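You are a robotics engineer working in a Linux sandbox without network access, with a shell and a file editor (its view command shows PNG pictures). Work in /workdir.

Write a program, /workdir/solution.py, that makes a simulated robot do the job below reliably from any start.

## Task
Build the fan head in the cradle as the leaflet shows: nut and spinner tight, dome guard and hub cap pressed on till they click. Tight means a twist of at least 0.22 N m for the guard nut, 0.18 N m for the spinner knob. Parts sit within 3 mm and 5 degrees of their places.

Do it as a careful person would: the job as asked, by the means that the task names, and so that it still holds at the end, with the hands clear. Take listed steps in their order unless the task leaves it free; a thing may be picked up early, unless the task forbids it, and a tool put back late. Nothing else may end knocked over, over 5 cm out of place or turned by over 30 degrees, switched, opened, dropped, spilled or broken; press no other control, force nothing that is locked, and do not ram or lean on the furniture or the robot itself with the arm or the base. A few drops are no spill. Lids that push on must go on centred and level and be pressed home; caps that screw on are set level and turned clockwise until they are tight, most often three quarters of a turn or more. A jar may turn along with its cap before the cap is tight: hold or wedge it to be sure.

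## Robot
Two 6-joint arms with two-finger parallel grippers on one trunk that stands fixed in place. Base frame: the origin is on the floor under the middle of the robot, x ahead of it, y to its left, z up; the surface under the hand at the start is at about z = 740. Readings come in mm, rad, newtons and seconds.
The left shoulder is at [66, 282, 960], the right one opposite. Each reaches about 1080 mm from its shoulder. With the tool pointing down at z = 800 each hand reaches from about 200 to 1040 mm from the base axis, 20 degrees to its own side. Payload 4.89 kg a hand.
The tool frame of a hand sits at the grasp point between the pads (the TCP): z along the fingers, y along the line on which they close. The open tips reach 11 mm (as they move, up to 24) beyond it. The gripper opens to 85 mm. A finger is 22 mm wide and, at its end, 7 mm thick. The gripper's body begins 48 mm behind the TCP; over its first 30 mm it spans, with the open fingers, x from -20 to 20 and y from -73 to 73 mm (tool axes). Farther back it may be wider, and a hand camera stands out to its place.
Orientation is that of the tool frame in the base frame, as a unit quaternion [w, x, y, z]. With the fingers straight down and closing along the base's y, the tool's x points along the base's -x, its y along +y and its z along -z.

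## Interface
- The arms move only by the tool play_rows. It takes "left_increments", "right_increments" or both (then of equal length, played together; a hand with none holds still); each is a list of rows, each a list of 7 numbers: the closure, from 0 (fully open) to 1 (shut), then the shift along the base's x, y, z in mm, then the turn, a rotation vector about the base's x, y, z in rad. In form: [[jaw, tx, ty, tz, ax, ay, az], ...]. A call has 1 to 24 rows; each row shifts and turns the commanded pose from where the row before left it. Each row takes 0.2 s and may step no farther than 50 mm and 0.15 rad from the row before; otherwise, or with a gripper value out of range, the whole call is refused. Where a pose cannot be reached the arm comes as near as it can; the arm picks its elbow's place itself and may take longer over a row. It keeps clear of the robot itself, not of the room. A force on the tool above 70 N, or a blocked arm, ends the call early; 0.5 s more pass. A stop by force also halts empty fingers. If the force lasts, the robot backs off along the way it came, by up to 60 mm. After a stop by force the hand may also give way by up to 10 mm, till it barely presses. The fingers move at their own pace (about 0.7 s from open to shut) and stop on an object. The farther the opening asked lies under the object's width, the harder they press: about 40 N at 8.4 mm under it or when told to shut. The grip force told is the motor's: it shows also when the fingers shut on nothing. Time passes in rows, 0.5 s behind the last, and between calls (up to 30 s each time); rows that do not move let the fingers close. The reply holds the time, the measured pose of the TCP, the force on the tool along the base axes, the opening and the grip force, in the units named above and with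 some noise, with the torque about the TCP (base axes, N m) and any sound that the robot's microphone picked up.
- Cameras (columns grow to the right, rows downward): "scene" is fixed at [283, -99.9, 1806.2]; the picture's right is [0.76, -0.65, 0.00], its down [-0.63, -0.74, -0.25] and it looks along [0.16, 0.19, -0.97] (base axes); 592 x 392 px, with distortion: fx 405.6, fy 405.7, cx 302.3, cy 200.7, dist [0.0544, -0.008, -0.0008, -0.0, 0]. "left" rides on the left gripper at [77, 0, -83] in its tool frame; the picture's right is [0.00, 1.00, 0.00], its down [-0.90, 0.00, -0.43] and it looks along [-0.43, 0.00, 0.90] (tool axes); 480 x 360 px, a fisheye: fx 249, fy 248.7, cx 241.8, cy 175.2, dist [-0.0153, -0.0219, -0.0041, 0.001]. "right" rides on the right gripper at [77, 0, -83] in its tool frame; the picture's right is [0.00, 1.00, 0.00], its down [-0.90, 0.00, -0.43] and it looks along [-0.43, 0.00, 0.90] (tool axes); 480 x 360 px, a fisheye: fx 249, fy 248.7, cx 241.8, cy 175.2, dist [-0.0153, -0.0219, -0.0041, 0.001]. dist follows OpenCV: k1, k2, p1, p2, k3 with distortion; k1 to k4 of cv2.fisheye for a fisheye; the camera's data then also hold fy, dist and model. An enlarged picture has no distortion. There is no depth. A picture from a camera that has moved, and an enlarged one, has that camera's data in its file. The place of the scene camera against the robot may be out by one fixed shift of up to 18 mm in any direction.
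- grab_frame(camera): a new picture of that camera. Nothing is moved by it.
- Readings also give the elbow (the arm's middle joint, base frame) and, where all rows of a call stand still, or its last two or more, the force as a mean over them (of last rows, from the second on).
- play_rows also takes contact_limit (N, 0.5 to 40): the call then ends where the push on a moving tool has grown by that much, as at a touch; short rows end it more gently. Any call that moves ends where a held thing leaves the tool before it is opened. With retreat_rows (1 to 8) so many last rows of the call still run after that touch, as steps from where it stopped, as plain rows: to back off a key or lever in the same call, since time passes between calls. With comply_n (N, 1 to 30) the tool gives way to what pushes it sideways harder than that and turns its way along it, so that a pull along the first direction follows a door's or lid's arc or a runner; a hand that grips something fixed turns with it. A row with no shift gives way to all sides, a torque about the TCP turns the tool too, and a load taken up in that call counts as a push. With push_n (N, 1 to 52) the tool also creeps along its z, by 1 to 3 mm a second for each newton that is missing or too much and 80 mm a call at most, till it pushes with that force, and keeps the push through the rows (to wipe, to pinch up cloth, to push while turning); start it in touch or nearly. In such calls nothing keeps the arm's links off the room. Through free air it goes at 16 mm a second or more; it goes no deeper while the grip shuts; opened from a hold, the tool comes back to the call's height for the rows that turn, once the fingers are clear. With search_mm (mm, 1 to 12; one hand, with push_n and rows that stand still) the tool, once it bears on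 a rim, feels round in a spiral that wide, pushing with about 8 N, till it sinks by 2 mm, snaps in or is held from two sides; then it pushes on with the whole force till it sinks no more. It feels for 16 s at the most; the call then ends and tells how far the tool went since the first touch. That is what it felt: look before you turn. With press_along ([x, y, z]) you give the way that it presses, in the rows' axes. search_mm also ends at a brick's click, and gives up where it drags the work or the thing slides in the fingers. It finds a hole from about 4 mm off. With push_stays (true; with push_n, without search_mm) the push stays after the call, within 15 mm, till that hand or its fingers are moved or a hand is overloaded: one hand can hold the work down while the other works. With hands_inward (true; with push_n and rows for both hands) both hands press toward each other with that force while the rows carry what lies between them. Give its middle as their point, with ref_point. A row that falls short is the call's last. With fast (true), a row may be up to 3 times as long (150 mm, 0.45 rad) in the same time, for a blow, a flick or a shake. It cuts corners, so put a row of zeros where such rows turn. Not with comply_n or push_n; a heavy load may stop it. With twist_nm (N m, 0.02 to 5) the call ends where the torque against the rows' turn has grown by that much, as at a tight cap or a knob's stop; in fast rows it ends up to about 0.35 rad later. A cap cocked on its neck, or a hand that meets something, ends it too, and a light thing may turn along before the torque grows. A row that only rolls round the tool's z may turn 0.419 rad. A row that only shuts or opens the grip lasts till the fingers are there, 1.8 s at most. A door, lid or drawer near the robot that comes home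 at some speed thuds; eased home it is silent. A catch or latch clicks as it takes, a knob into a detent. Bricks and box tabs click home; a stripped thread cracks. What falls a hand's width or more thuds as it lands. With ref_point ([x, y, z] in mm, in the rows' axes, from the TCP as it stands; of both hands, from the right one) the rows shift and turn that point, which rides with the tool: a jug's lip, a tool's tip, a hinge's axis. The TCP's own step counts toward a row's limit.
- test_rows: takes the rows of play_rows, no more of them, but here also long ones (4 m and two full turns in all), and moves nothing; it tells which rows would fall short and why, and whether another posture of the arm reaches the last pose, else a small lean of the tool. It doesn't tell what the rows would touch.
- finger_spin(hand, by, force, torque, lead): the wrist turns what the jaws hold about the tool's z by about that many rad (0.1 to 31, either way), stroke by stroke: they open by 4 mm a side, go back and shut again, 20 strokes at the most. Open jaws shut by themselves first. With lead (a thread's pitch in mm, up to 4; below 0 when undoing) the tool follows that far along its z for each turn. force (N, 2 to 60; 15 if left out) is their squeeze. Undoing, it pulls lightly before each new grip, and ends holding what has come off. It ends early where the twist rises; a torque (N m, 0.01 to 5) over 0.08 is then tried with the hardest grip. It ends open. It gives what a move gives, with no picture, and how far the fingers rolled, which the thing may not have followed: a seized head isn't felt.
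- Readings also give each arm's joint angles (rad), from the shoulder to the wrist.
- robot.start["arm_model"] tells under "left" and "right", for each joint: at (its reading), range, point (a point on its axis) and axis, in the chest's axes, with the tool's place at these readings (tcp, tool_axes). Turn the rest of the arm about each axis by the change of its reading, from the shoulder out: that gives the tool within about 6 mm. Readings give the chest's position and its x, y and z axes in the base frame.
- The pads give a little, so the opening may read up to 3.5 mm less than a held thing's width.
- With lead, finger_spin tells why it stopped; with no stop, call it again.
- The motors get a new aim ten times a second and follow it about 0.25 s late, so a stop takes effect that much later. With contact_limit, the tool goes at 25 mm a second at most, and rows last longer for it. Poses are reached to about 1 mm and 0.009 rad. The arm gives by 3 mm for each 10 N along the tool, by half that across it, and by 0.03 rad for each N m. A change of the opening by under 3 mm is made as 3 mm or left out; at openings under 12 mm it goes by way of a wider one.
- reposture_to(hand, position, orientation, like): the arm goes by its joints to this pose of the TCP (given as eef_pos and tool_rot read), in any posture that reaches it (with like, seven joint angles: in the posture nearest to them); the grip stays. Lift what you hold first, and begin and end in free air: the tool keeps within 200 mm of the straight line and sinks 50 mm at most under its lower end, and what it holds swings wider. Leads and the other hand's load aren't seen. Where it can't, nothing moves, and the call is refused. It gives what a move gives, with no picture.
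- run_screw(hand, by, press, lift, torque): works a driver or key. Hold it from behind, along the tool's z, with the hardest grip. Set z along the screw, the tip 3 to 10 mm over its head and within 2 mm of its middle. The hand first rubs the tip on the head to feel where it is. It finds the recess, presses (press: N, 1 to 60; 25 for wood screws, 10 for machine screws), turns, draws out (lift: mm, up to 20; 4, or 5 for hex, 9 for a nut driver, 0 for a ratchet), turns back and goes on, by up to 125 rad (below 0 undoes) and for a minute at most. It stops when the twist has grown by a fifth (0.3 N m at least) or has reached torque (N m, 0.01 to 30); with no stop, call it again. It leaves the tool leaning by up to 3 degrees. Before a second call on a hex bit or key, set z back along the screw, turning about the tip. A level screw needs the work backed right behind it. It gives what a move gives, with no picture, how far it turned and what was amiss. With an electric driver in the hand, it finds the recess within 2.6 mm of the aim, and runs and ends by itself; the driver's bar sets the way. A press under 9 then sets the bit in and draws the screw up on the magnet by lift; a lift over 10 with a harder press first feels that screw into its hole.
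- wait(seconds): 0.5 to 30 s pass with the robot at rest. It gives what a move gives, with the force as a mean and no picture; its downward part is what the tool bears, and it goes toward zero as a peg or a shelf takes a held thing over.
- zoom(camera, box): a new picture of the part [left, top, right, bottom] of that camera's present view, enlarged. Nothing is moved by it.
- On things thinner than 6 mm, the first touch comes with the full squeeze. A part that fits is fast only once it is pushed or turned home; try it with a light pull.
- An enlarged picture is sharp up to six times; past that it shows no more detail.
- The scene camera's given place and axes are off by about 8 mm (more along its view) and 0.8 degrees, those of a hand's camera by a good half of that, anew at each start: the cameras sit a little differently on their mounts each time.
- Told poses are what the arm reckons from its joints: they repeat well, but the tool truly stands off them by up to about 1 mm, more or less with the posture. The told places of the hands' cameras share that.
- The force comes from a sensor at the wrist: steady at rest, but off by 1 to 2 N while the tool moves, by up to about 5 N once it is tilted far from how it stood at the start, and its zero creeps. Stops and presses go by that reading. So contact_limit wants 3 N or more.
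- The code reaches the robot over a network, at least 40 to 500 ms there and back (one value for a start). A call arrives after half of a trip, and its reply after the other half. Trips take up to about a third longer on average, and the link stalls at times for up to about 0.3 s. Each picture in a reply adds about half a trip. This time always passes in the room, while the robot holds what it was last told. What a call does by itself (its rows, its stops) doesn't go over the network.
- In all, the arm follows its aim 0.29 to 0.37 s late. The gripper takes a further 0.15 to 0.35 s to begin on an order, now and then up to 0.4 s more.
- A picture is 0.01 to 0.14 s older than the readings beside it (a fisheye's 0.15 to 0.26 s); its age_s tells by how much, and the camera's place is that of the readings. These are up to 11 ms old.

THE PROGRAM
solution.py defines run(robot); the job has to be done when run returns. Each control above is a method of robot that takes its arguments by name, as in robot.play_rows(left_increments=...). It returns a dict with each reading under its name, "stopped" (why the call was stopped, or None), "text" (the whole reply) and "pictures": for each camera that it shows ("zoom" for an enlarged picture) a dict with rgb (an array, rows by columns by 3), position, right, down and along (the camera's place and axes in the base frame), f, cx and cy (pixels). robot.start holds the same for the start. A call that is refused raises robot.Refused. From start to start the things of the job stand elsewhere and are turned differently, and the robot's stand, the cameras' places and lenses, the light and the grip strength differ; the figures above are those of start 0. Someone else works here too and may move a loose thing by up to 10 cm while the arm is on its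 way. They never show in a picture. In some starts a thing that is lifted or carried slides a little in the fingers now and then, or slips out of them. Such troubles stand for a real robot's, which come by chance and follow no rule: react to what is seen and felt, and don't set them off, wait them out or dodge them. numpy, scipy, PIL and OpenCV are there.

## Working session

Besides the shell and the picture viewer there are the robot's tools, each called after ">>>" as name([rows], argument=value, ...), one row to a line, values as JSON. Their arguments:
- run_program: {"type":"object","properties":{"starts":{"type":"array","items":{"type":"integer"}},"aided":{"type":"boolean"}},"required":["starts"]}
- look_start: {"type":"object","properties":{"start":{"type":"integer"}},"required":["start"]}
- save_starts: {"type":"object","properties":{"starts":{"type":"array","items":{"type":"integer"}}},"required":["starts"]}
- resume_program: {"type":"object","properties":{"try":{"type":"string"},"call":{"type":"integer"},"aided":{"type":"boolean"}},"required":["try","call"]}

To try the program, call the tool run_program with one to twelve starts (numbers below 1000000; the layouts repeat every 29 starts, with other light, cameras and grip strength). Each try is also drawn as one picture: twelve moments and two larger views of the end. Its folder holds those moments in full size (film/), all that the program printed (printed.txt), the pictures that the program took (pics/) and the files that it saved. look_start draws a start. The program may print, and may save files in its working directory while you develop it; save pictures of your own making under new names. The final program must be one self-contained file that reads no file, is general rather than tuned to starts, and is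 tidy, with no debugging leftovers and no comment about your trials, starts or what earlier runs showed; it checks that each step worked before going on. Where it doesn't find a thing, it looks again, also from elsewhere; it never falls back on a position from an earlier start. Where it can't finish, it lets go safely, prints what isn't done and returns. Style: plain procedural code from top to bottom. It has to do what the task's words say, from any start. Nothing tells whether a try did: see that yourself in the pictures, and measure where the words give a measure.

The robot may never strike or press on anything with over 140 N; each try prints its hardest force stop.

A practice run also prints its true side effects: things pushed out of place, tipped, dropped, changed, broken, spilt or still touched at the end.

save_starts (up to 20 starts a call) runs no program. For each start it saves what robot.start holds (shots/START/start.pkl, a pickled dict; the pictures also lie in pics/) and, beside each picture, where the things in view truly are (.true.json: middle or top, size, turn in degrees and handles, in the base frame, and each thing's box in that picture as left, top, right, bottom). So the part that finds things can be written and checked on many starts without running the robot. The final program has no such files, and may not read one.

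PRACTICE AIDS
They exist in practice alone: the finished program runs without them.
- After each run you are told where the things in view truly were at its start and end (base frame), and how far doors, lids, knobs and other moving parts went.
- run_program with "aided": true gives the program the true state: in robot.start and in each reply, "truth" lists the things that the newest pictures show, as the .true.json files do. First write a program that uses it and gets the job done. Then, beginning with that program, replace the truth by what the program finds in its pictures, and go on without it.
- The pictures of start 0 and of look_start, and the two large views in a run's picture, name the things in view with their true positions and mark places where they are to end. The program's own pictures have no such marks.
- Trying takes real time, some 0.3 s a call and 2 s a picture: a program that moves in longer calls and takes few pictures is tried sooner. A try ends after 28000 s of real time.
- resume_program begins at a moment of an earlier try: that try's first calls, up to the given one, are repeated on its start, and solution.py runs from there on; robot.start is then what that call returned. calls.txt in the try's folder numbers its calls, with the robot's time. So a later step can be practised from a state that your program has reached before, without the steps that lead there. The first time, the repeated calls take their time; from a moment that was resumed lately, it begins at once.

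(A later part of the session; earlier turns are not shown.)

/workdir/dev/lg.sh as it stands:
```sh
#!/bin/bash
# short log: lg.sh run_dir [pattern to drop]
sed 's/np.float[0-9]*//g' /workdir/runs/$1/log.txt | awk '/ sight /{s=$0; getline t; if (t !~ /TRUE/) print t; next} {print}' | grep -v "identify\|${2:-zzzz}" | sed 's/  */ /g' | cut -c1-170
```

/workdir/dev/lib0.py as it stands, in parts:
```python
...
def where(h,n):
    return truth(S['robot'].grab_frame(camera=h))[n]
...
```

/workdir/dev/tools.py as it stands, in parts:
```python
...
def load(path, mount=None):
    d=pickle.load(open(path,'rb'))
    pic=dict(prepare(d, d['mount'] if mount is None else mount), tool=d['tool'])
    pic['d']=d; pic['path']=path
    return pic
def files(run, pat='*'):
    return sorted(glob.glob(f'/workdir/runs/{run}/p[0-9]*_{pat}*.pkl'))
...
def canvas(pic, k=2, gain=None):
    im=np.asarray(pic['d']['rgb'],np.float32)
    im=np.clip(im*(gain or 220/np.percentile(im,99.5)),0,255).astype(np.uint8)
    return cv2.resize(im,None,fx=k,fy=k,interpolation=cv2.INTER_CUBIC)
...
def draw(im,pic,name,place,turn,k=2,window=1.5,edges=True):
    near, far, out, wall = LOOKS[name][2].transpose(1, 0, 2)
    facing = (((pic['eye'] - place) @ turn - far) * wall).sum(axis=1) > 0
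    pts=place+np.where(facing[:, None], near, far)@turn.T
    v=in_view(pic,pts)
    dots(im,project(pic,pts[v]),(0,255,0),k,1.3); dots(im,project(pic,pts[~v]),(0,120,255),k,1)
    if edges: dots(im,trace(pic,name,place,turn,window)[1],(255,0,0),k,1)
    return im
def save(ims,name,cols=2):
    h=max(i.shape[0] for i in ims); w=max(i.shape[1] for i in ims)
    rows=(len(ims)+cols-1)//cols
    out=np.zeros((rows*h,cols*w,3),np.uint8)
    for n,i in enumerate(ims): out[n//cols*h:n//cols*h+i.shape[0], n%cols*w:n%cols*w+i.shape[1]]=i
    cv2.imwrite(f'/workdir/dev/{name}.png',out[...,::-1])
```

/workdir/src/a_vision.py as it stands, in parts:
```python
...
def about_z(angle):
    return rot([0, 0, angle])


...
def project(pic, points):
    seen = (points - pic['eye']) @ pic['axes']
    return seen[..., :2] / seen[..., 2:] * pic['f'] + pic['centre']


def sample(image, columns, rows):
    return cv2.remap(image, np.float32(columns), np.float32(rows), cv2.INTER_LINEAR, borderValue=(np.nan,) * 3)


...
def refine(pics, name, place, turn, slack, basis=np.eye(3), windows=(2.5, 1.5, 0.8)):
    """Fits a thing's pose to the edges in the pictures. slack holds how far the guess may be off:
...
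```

```bash
cd /workdir && for s in 1 2 3 4 5 6 7 8; do echo == $s; dev/lg.sh 026_start$s | grep "seat \(bowl\|imp\|spin\|dome\|hub\)\|in hand \(bowl\|imp\|spin\|dome\|hub\)\|HELD \(bowl\|fan imp\|dome\)\|press" | cut -c1-150; done
```

```text
== 1
== 2
[ 228.1] HELD bowl guard [ -0.93 78.94 35.48 0. -81.46] tool [607.7 238.2 936.8 -0. -0. 0.01] w 2.7
[ 230.9] in hand bowl guard was [-1.11 79.02 54.78] now [-0.02 77.4 55.07] shares 0.88 0.9 tilt [ 0.05 -0.23] yaw -0.57 at [537.58 68.1 881.53]
[ 238.9] HELD bowl guard [ -0.64 78.4 38.4 0. -81.89] tool [539.2 -8.4 863.4 0. -0. -0. ] w 2.3
[ 240.7] HELD bowl guard [ -0.94 79. 33.8 4. -81.89] tool [538.9 -9. 857.8 0. -0. -0. ] w 2.3
[ 240.7] seat bowl guard (0, 0) foot 62.7 of 63 at [ 0.06 -0.72 62.73] F [0.6, -1.0, 0.0] [-0.05, 0.06, -0.01]
== 3
[ 267.5] HELD bowl guard [ 0.39 78.26 35.8 0. 80.79] tool [623.2 199.9 937.5 0. -0. 0.18] w 3.2
[ 269.9] in hand bowl guard was [-0.02 78.88 56. ] now [ 1.3 78.28 55.34] shares 0.91 0.91 tilt [ 0.02 -0.29] yaw -10.21 at [588.11 120.2 883.27]
[ 277.9] HELD bowl guard [ 1.16 79.14 31.66 4. 80. ] tool [591.1 41.8 869.5 0. -0. 0. ] w 3.2
[ 277.9] seat bowl guard (0, 0) foot 74.3 of 63 at [ 0.62 -0.76 74.31] F [-0.1, -3.0, 2.0] [-0.03, -0.02, -0.03]
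[ 280.0] HELD bowl guard [ 0.77 78.23 34.36 1. 80. ] tool [590.7 42.7 931.2 0. -0. 0. ] w 3.2
[ 280.0] in hand bowl guard was [ 1.3 78.28 55.34] now [ 1.75 78.94 53.76] shares 0.93 0.93 tilt [ 0.53 -1.45] yaw -10.2 at [589.06 121.74 877.6 ]
[ 290.0] seat bowl guard (0, 0) foot 61.8 of 63 at [ 0.12 -0.24 61.79] F [0.2, -0.5, 0.7] [-0.04, 0.02, 0.01]
[ 560.4] HELD fan impeller [ -0.44 0.1 28.2 0. -18.11] tool [427.5 -45.1 924.2 0. -0. 0. ] w 34.0
[ 563.0] in hand impeller was [ 0.03 -0.12 41.8 ] now [ 0.07 0.45 41.92] shares 0.94 0.94 tilt [ 0.34 -0.13] yaw 72.51 at [589.51 120.65 882.28]
[ 570.5] seat impeller (0, 0) foot 81.6 of 82 at [-0.01 -0.05 81.58] F [-0.3, 0.8, 0.6] [-0.09, -0.01, 0.02]
[ 614.6] in hand spinner knob was [ 0.12 -0.02 26. ] now [-0.07 0.56 25.76] shares 0.98 0.9 tilt [-0.09 0.11] yaw 0.0 at [589.11 121.21 882.54]
[ 619.1] seat spinner knob (0, 0) foot 115.9 of 116 at [ -0.37 0.21 115.94] F [-0.5, 0.4, 1.0] [-0.02, 0.04, 0.0]
[ 841.6] HELD dome guard [ 0.17 -0.4 35.4 0. -53.11] tool [653.1 -64.6 950.4 0. -0. 0. ] w 43.6
[ 844.0] in hand dome guard was [ 0.9 -0.21 63.9 ] now [ 0.56 0.46 64.08] shares 0.68 0.68 tilt [-0.26 0.06] yaw 0.0 at [589.77 121.86 885.82]
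[ 850.6] seat dome guard (0, 0) foot 94.5 of 94 at [ 0.45 -0.04 94.52] F [-1.7, 0.1, 0.9] [0.0, -0.12, -0.02]
[ 862.1] press 20 None [589.9 120.9 908.8 0. -0. -0. ] [-1.5, -0.4, 19.4]
[ 864.3] press 32 snap [589.5 121.4 907.7 0. -0. -0.01] [-3.0, -1.6, 31.2]
[ 908.2] in hand hub cap was [ 0.19 -0.19 24.9 ] now [-0.14 0.54 25.66] shares 0.94 0.92 tilt [ 0.63 -0.47] yaw -0.11 at [590.05 121.69 910.04]
[ 912.8] seat hub cap (0, 0) foot 144.7 of 145 at [ 0.11 -0.47 144.74] F [-0.2, 0.9, 1.5] [-0.07, 0.02, -0.01]
[ 923.8] press 20 snap [589.1 121.4 920.5 -0. -0.01 -0. ] [-3.8, 1.3, 20.9]
== 4
[ 243.7] HELD bowl guard [ 0.27 78.19 36.51 0. -26.21] tool [479.2 145.1 937.5 -0. 0. 0.18] w 3.6
[ 245.6] in hand bowl guard was [-0.32 78.75 55.51] now [ 1.27 78.35 55.67] shares 0.85 0.88 tilt [-0.11 -0.32] yaw -10.1 at [437.89 69.76 882.48]
[ 254.4] HELD bowl guard [ 0.2 78.6 33.23 2. -27. ] tool [440.2 -8.4 856.7 -0.01 -0. 0. ] w 3.6
[ 254.4] seat bowl guard (0, 0) foot 60.6 of 63 at [-0.34 -0.52 60.56] F [0.1, 0.0, -0.1] [-0.01, 0.02, 0.02]
== 5
== 6
[ 164.8] HELD bowl guard [ 0.24 78.09 34.96 0. 157.1 ] tool [507.7 58.2 936.3 -0. 0. -0.18] w 2.9
[ 166.9] in hand bowl guard was [ 0.67 78.76 54.32] now [-0. 76.29 54.66] shares 0.84 0.84 tilt [0.16 0.14] yaw 10.21 at [540.54 -33.23 881.53]
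[ 175.6] seat bowl guard (0, 0) foot 61.5 of 63 at [ 0.06 -0.59 61.53] F [0.6, -0.4, 0.6] [-0.18, 0.12, 0.02]
[ 413.8] HELD fan impeller [ 1.3 0. 28.7 0. -165. ] tool [ 348.3 -124. 924.7 0. -0. 0. ] w 34.1
[ 416.1] in hand impeller was [-0.19 -0.24 42.6 ] now [ 0.33 -2.52 43.35] shares 0.91 0.64 tilt [-0.06 -0.01] yaw 14.57 at [541.67 -34.12 880.85]
[ 422.6] seat impeller (0, 0) foot 81.2 of 82 at [-0.26 -0.44 81.25] F [0.1, 0.1, 0.5] [-0.02, 0.01, 0.0]
[ 458.4] in hand spinner knob was [-0.04 0.15 25.8 ] now [-0.26 -1.01 25.42] shares 0.91 0.88 tilt [-0.06 -0.01] yaw 0.0 at [540.91 -31.56 882.78]
[ 462.0] seat spinner knob (0, 0) foot 115.8 of 116 at [ -0.07 0.29 115.78] F [-0.5, 0.2, 0.1] [-0.04, 0.08, -0.01]
[ 658.0] HELD dome guard [ 1.6 -0.7 34.9 0. -84. ] tool [ 563.6 -204.3 817.9 0. -0. 0. ] w 43.6
[ 663.4] in hand dome guard was [ 0.23 0.02 63.9 ] now [ 0.11 -0.6 63.61] shares 0.33 0.4 tilt [-0.46 0.11] yaw 0.0 at [541.89 -32.5 886.39]
[ 668.9] seat dome guard (0, 0) foot 94.8 of 94 at [-0.05 0.82 94.79] F [0.1, 0.9, 0.1] [0.07, 0.03, -0.01]
[ 678.5] press 20 None [542.6 -32. 909.2 0. -0. 0. ] [-2.4, -1.4, 19.6]
[ 680.4] press 32 snap [542. -31.9 908.2 0. -0. -0. ] [-5.8, -1.5, 33.5]
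[ 711.2] in hand hub cap was [-0.21 0.25 25.6 ] now [-0.92 -2.18 26.3 ] shares 0.92 0.88 tilt [ 0.93 -0.14] yaw 0.0 at [542.92 -34.13 910.1 ]
[ 714.9] seat hub cap (0, 0) foot 144.6 of 145 at [ 0.36 -0.19 144.61] F [-0.1, -0.2, 1.5] [0.03, 0.01, 0.01]
[ 723.8] press 20 snap [541.8 -30.9 920.5 0. -0. -0. ] [-3.9, -0.6, 19.5]
== 7
[ 181.2] HELD bowl guard [ -0.47 78.36 36.21 0. 104. ] tool [365.6 270.5 936.9 0. 0. 0. ] w 3.6
[ 184.0] HELD bowl guard [ -1.47 78.65 36.41 1. 100. ] tool [438.6 -56.8 937.1 0. 0. 0. ] w 3.2
[ 184.0] in hand bowl guard was [-0.15 77.94 55.91] now [-0.51 79.38 55.16] shares 0.87 0.86 tilt [ 0.18 -0.73] yaw 0.0 at [439. 22.8 882.26]
[ 192.5] HELD bowl guard [ -1.26 78.77 33.48 2. 100. ] tool [438.6 -58.5 857.1 -0.01 -0. 0. ] w 3.2
[ 192.5] seat bowl guard (0, 0) foot 61.3 of 63 at [ 0.19 -0.79 61.31] F [0.0, -1.6, 0.9] [-0.01, -0.03, -0.02]
[ 425.4] HELD fan impeller [ -1.2 -0.29 28.1 0. 131.89] tool [286.8 -83.6 924.1 -0. -0. 0. ] w 33.6
[ 427.4] in hand impeller was [-0.14 -0.45 42.3 ] now [-0.48 -0.45 42.7 ] shares 0.92 0.9 tilt [-0.15 -0.29] yaw 41.64 at [440.48 20.24 881.1 ]
[ 433.6] seat impeller (0, 0) foot 81.7 of 82 at [-0.14 -0.01 81.7 ] F [-0.3, -0.7, 0.3] [0.08, 0.0, 0.03]
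[ 483.1] in hand spinner knob was [-0.03 -0.02 26.8 ] now [-0.52 1.2 26.45] shares 0.9 0.9 tilt [0.22 0.24] yaw 89.38 at [440.28 22.69 882.25]
[ 486.3] seat spinner knob (0, 0) foot 115.8 of 116 at [ 0.12 -0.03 115.85] F [-1.1, -0.2, 1.2] [0.05, -0.09, 0.0]
[ 679.0] HELD dome guard [ 0.47 -0.17 35.3 0. -89. ] tool [ 481.4 -190.9 950.3 0. -0. 0. ] w 44.0
[ 681.3] in hand dome guard was [ 0.63 -0. 64.3 ] now [ 0.76 -0.28 64.54] shares 0.7 0.7 tilt [-0.27 -0.21] yaw -0.12 at [439.97 19.78 885.16]
[ 686.7] seat dome guard (0, 0) foot 94.5 of 94 at [ 0.12 0.27 94.46] F [-0.7, -0.7, 2.1] [0.15, -0.08, 0.03]
[ 695.5] press 20 None [440.6 20.4 909.5 -0. -0. 0. ] [-4.4, -0.6, 19.1]
[ 698.0] press 32 snap [440.2 21. 907.5 0. -0. 0. ] [-4.5, -2.7, 30.1]
[ 727.0] in hand hub cap was [-0.02 0.13 25.2 ] now [-0.78 -0.18 25.88] shares 0.87 0.94 tilt [ 0.98 -0.08] yaw -0.11 at [440.78 20.42 909.72]
[ 730.3] seat hub cap (0, 0) foot 144.9 of 145 at [ -0.12 0.22 144.94] F [-1.1, -0.1, 1.0] [0.08, -0.03, 0.01]
[ 739.3] press 20 None [440.8 20.5 921.9 0. -0. 0. ] [-3.4, -2.7, 20.5]
[ 741.1] press 32 None [440.9 20.6 921.8 0. -0. 0. ] [-6.3, -2.7, 31.9]
[ 743.0] press 44 None [441. 20.9 921.5 0. -0. -0. ] [-6.0, -3.0, 42.8]
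== 8
[ 231.2] HELD bowl guard [ 8.33 143.67 174.05 5. -154.77] tool [549.8 287.3 938. 0. 0.01 -0. ] w 0.0
[ 232.8] HELD bowl guard [ 8.31 145.67 179.05 0. -154.77] tool [549.8 287.3 938. 0. 0.01 -0. ] w 28.1
[ 234.4] HELD bowl guard [ 8. 145.77 230.95 0. -154.77] tool [549.8 287.2 989.9 0. 0.01 -0. ] w 48.1
[ 236.1] HELD bowl guard [ -9.22 66.03 230.65 0. -154.77] tool [532.9 367. 989.7 0. 0.01 -0. ] w 48.1
[ 239.4] HELD bowl guard [ -7.43 65.27 341.26 0. -155.34] tool [ 532.6 367. 1100.1 0. -0. 0.01] w 48.1
[ 241.1] HELD bowl guard [ 68.14 14.95 341. 0. -154.77] tool [ 608.4 417.1 1100.1 0. -0. -0. ] w 48.1
[ 244.4] HELD bowl guard [ 7.13 116.85 340.74 0. -154.89] tool [ 547.9 317.5 1100.2 -0. 0. -0. ] w 48.1
[ 248.2] HELD bowl guard [ -13.4 -0.75 331.31 0. -154.89] tool [ 527.6 435.1 1090.3 -0. 0. -0. ] w 48.1
[ 249.9] HELD bowl guard [ -13.4 -1.15 230.91 0. -154.89] tool [527.6 435.1 989.9 -0. 0. -0. ] w 48.1
[ 253.6] HELD bowl guard [ 0.93 77.71 230.9 0. -155.23] tool [542.7 355.3 989.9 -0. 0. 0. ] w 28.1
[ 255.6] HELD bowl guard [ 0.91 78. 88. 0. -155.23] tool [542.4 355. 847. -0. 0. 0. ] w 28.1
[ 258.7] HELD bowl guard [ 1.07 77.91 58. 0. -155.23] tool [542.5 355.1 817. -0. 0. 0. ] w 28.1
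[ 262.8] HELD bowl guard [ 2.1 78.49 36.6 0. -154.66] tool [542.7 354.5 795.6 0. 0. -0.01] w 28.1
[ 264.4] HELD bowl guard [ -0.69 78.6 35.6 0. -156.23] tool [542.7 354.4 795.6 -0. 0. 0. ] w 2.9
[ 266.3] HELD bowl guard [ -0.08 77.6 36.4 0. -156.23] tool [542.3 354.4 937.4 -0. 0. 0. ] w 2.9
[ 269.5] in hand bowl guard was [-0.43 78.47 55.6 ] now [-2.36 78.24 54.38] shares 0.85 0.85 tilt [ 0.1 -0.54] yaw -0.0 at [492.13 70.94 882.86]
[ 276.2] HELD bowl guard [ -0.33 78.84 33.01 1. -156.66] tool [489.2 -7.5 871.8 -0.01 0. -0.01] w 3.2
[ 276.2] seat bowl guard (0, 0) foot 76.6 of 63 at [ 0.67 -0.43 76.64] F [-0.1, -1.1, 0.0] [0.04, 0.01, 0.02]
[ 277.7] in hand bowl guard was [-2.36 78.24 54.38] now [-2.14 78.89 53.44] shares 0.9 0.93 tilt [ 0.06 -0.87] yaw -0.58 at [491.91 71.34 877.08]
[ 284.8] HELD bowl guard [ -0.87 78.32 35.34 1. -156.23] tool [489.3 -6.6 863.9 -0.02 -0. 0. ] w 2.9
[ 286.6] seat bowl guard (0, 0) foot 63.1 of 63 at [-0.16 0.11 63.11] F [0.6, -2.0, 1.3] [-0.02, -0.06, -0.05]
[ 531.1] HELD fan impeller [ -0.66 -0.01 27.7 0. -70. ] tool [351.4 -70.1 924.7 0. 0. 0. ] w 32.5
[ 533.3] in hand impeller was [-0.17 0. 42. ] now [-0.07 -0.11 42.39] shares 0.91 0.91 tilt [-0.1 0.35] yaw 19.96 at [489.98 70.36 881.01]
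[ 539.6] seat impeller (0, 0) foot 81.6 of 82 at [ 0.04 0.27 81.61] F [-0.1, -0.2, 0.7] [0.06, -0.07, 0.02]
[ 577.1] in hand spinner knob was [ 0.02 -0.25 26. ] now [-0.18 -0.12 25.62] shares 0.97 0.97 tilt [-0.04 -0. ] yaw -30.36 at [491.23 70.58 882.58]
[ 580.6] seat spinner knob (0, 0) foot 116.0 of 116 at [ -0.52 -0.62 115.98] F [-0.7, -0.9, 0.2] [0.08, 0.0, 0.0]
[ 785.2] HELD dome guard [ -0.1 -0.03 35.6 0. -86. ] tool [ 541.9 -112.9 950.6 -0. -0. 0. ] w 44.1
[ 787.4] in hand dome guard was [ 0.31 0.21 64.5 ] now [-0.2 0.12 64.92] shares 0.71 0.71 tilt [-0.31 0.08] yaw 0.0 at [490.8 69.39 885.88]
[ 793.0] seat dome guard (0, 0) foot 94.2 of 94 at [ 0.38 0.28 94.18] F [-0.2, 0.5, 1.6] [-0.05, 0.04, 0.04]
[ 802.5] press 20 None [490.6 70.4 909.1 -0. -0. 0. ] [-2.7, -2.2, 20.5]
[ 805.4] press 32 snap [490.2 70.5 908. -0. -0. 0. ] [-5.2, -2.6, 31.2]
[ 837.1] in hand hub cap was [-0.03 0.29 25.1 ] now [-0.47 0.1 25.85] shares 0.83 0.85 tilt [ 0.67 -0.04] yaw 0.0 at [491.17 70.06 909.95]
[ 840.7] seat hub cap (0, 0) foot 144.7 of 145 at [ 0.32 0.42 144.66] F [-0.5, 0.7, 1.2] [-0.01, -0.04, 0.04]
[ 850.0] press 20 snap [489.8 70.3 920.6 0. -0.01 0. ] [-3.6, -0.4, 19.0]
```

```bash
cd /workdir && cat > dev/v11.py <<'E'
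exec(open('/workdir/dev/tools.py').read())
ims=[]
for run in sys.argv[2:]:
    f=files(run,'in_hand_'+sys.argv[1])
    if not f: continue
    p=load(f[0]); name=p['d']['name']; st=p['d']['state']
    tcp,axes,w=p['tool']
    place,turn=tcp+axes@st['offset'],axes@st['turn']
    ims.append(draw(canvas(p,1),p,name,place,turn,k=1,edges=True))
save(ims,'m1',3)
E
python3 dev/v11.py motor 026_start{1,2,3,4,5,6,7,8} 025_start0; dev/lg.sh 026_start1 | head -20
```

```text
[ 39.0] calibrated left [540.64 -29.72 740. ] 0.16 0.85 [-1.47 4.09 2.29 2.62 3.59 1.99]
[ 67.3] calibrated right [540.77 -30.12 740. ] -0.0 0.74 [-1.43 0.24 7.54 3.77 9.02 3.95]
[ 94.6] moving guard nut from [440.2 -73.1 740. ] to [370.77 -70.12 740. ]
[ 128.0] HELD guard nut [ 1. -0.46 17.5 0. 104.77] tool [440. -73.5 784.5 -0. -0. 0. ] w 38.3
[ 135.6] moving hub cap from [ 521.8 -103.9 740. ] to [ 490.77 -200.12 740. ]
[ 147.6] MOVED hub cap [ 520. -105. 746. 0.] -> [ 502. -172. 746. 0.] [740.0, 752.0]
[ 150.7] MOVED hub cap [ 502. -172. 746. 0.] -> [ 499. -183. 746. 0.] [740.0, 752.0]
[ 185.1] HELD hub cap [ 0.75 0.08 19. 0. 76.21] tool [ 498.7 -183.1 785. -0.01 -0. -0.18] w 35.6
[ 217.0] HELD fan motor [ 1.95 -0.55 25. 0. -132.89] tool [629. -20.5 874. 0. 0. -0. ] w 19.5
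[ 219.3] in hand motor was [-0.46 -0.24 82. ] now [ 4.04 -0.45 78.62] shares 0.24 0.38 tilt [ 0.25 -0.42] yaw 89.33 at [537.83 -33. 795.42]
 TRUE ([540.0, -31.0], [792.0, 906.0], 'tilt', 0, 'yaw', -90.0)
[ 222.1] seat motor (0, 0) foot 33.3 of 8 at [-0.83 -0.13 33.33] F [-0.6, 0.3, -2.8] [-0.04, 0.04, 0.0]
[ 223.4] in hand motor was [ 4.04 -0.45 78.62] now [ 3.85 -0.87 78.68] shares 0.48 0.53 tilt [0.24 0.03] yaw 90.11 at [540.85 -30.2 785.96]
 TRUE ([542.0, -28.0], [782.0, 897.0], 'tilt', 0, 'yaw', -89.0)
[ 226.2] seat motor (0, 0) foot 33.4 of 8 at [-0.12 -0.28 33.36] F [-0.1, 0.2, -2.9] [-0.02, -0.03, 0.02]
[ 230.0] seat motor [1.8 0. ] foot 35.3 of 8 at [ 2.76 -0.02 35.32] F [-0.3, 0.5, -2.5] [-0.04, -0.07, 0.02]
[ 233.8] seat motor [0.9 1.56] foot 35.7 of 8 at [ 0.98 1.82 35.66] F [-0.5, 0.1, -2.2] [0.04, -0.08, 0.0]
[ 237.7] seat motor [-0.9 1.56] foot 35.8 of 8 at [-1.32 2.32 35.76] F [-0.1, 0.8, -1.8] [-0.06, -0.07, 0.02]
[ 243.5] seat motor [-1.8 0. ] foot 11.5 of 8 at [-1.28 -0.89 11.53] F [-0.5, 0.3, -2.2] [-0.06, -0.05, 0.01]
[ 244.8] in hand motor was [ 3.85 -0.87 78.68] now [ 3.79 -0.72 78.78] shares 0.48 0.48 tilt [-0.27 0.22] yaw 90.03 at [538.67 -30.3 786.23]
```

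View /workdir/dev/m1.png

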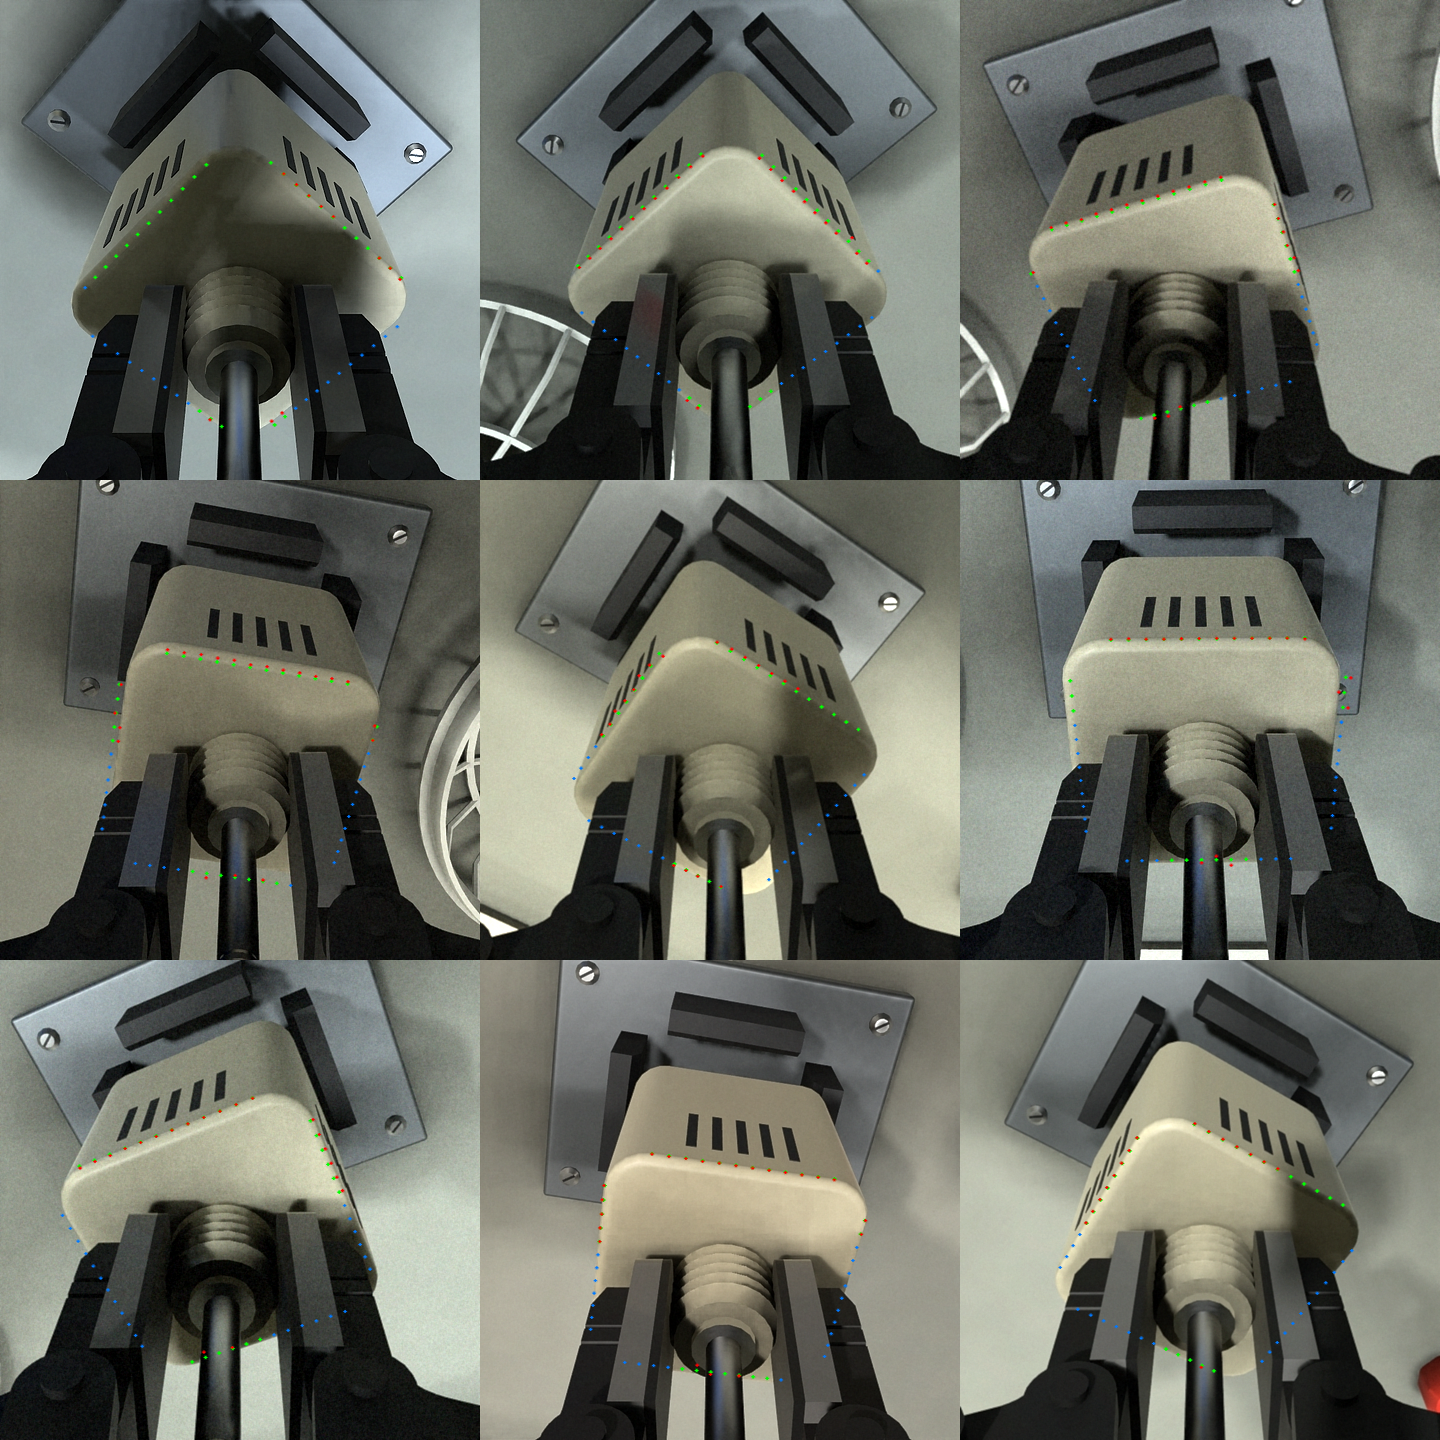

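```bash
cd /workdir && cat dev/pf.py; cat > dev/v12.py <<'E'
exec(open('/workdir/dev/tools.py').read())
ims=[]
for run in ['026_start8','026_start7','026_start2','026_start3']:
    f=files(run,'in_hand_motor')
    p=load(f[0]); name=p['d']['name']; st=p['d']['state']
    tcp,axes,w=p['tool']
    place,turn=tcp+axes@st['offset'],axes@st['turn']
    place,turn,sh,_=refine([p],name,place,turn,[0.7, 1, 0.7, 0.015, 0.015, 0.03], axes)
    k=max(range(4),key=lambda k:(turn@about_z(k*np.pi/2))[:,0]@(p['eye']-place))
    T=turn@about_z(k*np.pi/2)
    ys,zs=np.meshgrid(np.arange(-30,30,.1),np.arange(60,-5,-.1))
    pts=place+np.stack([25+0*ys,ys,zs],-1)@T.T
    px=project(p,pts)
    im=np.nan_to_num(sample(canvas(p,1).astype(np.float32),px[...,0],px[...,1])).astype(np.uint8)
    g=im.mean(2)
    row=g[200:260].mean(0); thr=(row[180:420].max()+row[180:420].min())/2
    e=np.where(np.diff((row<thr).astype(int)))[0]; print(run,sh,'y',ys[0][e])
    col=g[:,295:305].mean(1); e=np.where(np.diff((col<thr).astype(int)))[0]; print('   z',zs[:,0][e])
    ims.append(im)
save(ims,'m1',2)
E
python3 dev/v12.py
```

```text
exec(open('/workdir/dev/tools.py').read())
from scipy.optimize import least_squares
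def trace_ix(pic, channel, outline, place, turn, window):
    LOOKS['_']=(channel,False,outline)
    near, far, out, wall = outline.transpose(1, 0, 2)
    facing = (((pic['eye'] - place) @ turn - far) * wall).sum(axis=1) > 0
    own=np.where(facing[:,None],near,far)
    o,px,n,v=trace(pic,'_',place,turn,window)
    ix=np.array([np.argmin(abs(own-q).sum(1)) for q in o],int)
    return ix,facing[ix],px,n
def mnt(p,pic):
    k=pic['key']
    return np.array([p.get(k+a,0) for a in 'xyzabc'])*[1,1,1,1e-3,1e-3,1e-3]
def view(p,pic):
    v=remount(pic,mnt(p,pic))
    if pic['path']+'x' in p: v['eye']=v['eye']+[p[pic['path']+a] for a in 'xyz']
    return v
def pfit(par,free,items,windows=(2.5,1.5,.8,.6),prior={},show=None):
    """items: (pic(zero mount, key), channel, fn(par)->(outline,place,turn))"""
    par=dict(par)
    for w in windows:
        obs=[trace_ix(view(par,pic),ch,*fn(par),w) for pic,ch,fn in items]
        def res(x,split=False):
            p=dict(par); p.update(zip(free,x)); out=[]; cache={}
            for (pic,ch,fn),(ix,fa,px,n) in zip(items,obs):
                if fn not in cache: cache[fn]=fn(p)
                o,place,turn=cache[fn]
                own=np.where(fa[:,None],o[ix,0],o[ix,1])
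                out.append(((project(view(p,pic),place+own@turn.T)-px)*n).sum(1))
            if split: return out
            return np.concatenate(out+[np.array([(p[k]-v)/s*0.15 for k,(v,s) in prior.items()])])
        r=least_squares(res,[par.get(k,0) for k in free],loss='cauchy',f_scale=.2*w,max_nfev=12)
        par.update(zip(free,r.x))
    print('median |res|',np.array([np.median(abs(e)) if len(e) else -1 for e in res(r.x,True)]))
    print({k:round(float(par[k]),2) for k in free if '/' not in k})
    return par
def overlay(par,items,name,cols=3,k=2,scale=.7,window=.8):
    ims={}
    for pic,ch,fn in items:
        o,place,turn=fn(par); LOOKS['_']=(ch,False,o)
        im=ims.setdefault(pic['path'],canvas(pic,k))
        draw(im,view(par,pic),'_',place,turn,k,window)
    save([cv2.resize(i,None,fx=scale,fy=scale,interpolation=cv2.INTER_AREA) for i in ims.values()],name,cols)
def raw(f,key=None):
    p=load(f,np.zeros(6)); p['key']=key or p['d']['hand'][0]; return p
def old(run,name,key,opening=85):
    f=f'/workdir/runs/{run:03d}_start0/{name}.pkl'
    d=pickle.load(open(f,'rb'))
    p=dict(prepare(d,np.zeros(6)),tool=(d['tool'][0],d['tool'][1],opening)); p['d']=d; p['path']=f; p['key']=key
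    return p
M0={}
for h,m in (('l',[0.1,0.8,-2.8,-0.7,-4,2.7]),('r',[-1.1,-5.4,-6,-0.5,1.7,-0.6])):
    M0.update({h+a:v for a,v in zip('xyzabc',m)})
def jitter(par,items,s=.4):
    pr={it[0]['path']+a:(0,s) for it in items for a in 'xyz'}
    par.update({k:0 for k in pr}); return pr
026_start8 0.8076923076923077 y [-11.3  -9.2  -6.3  -4.2  -1.3   0.8   3.8   5.9   8.8  10.8  23.5]
   z [47.7 31.2  1. ]
026_start7 0.7916666666666666 y [-26.5 -11.4  -9.2  -6.3  -4.2  -1.3   0.8   3.7   5.8   8.7  10.9]
   z [47.8 31.1]
026_start2 0.8888888888888888 y [-11.3  -9.   -6.3  -3.9  -1.3   1.1   3.8   6.1   8.8  11.2]
   z [47.6 30.8]
026_start3 0.76 y [-29.2 -29.1 -27.8 -25.7 -10.6  -8.6  -5.6  -3.6  -0.7   1.4   4.3   6.4   9.3  11.4]
   z [47.4 31. ]
```

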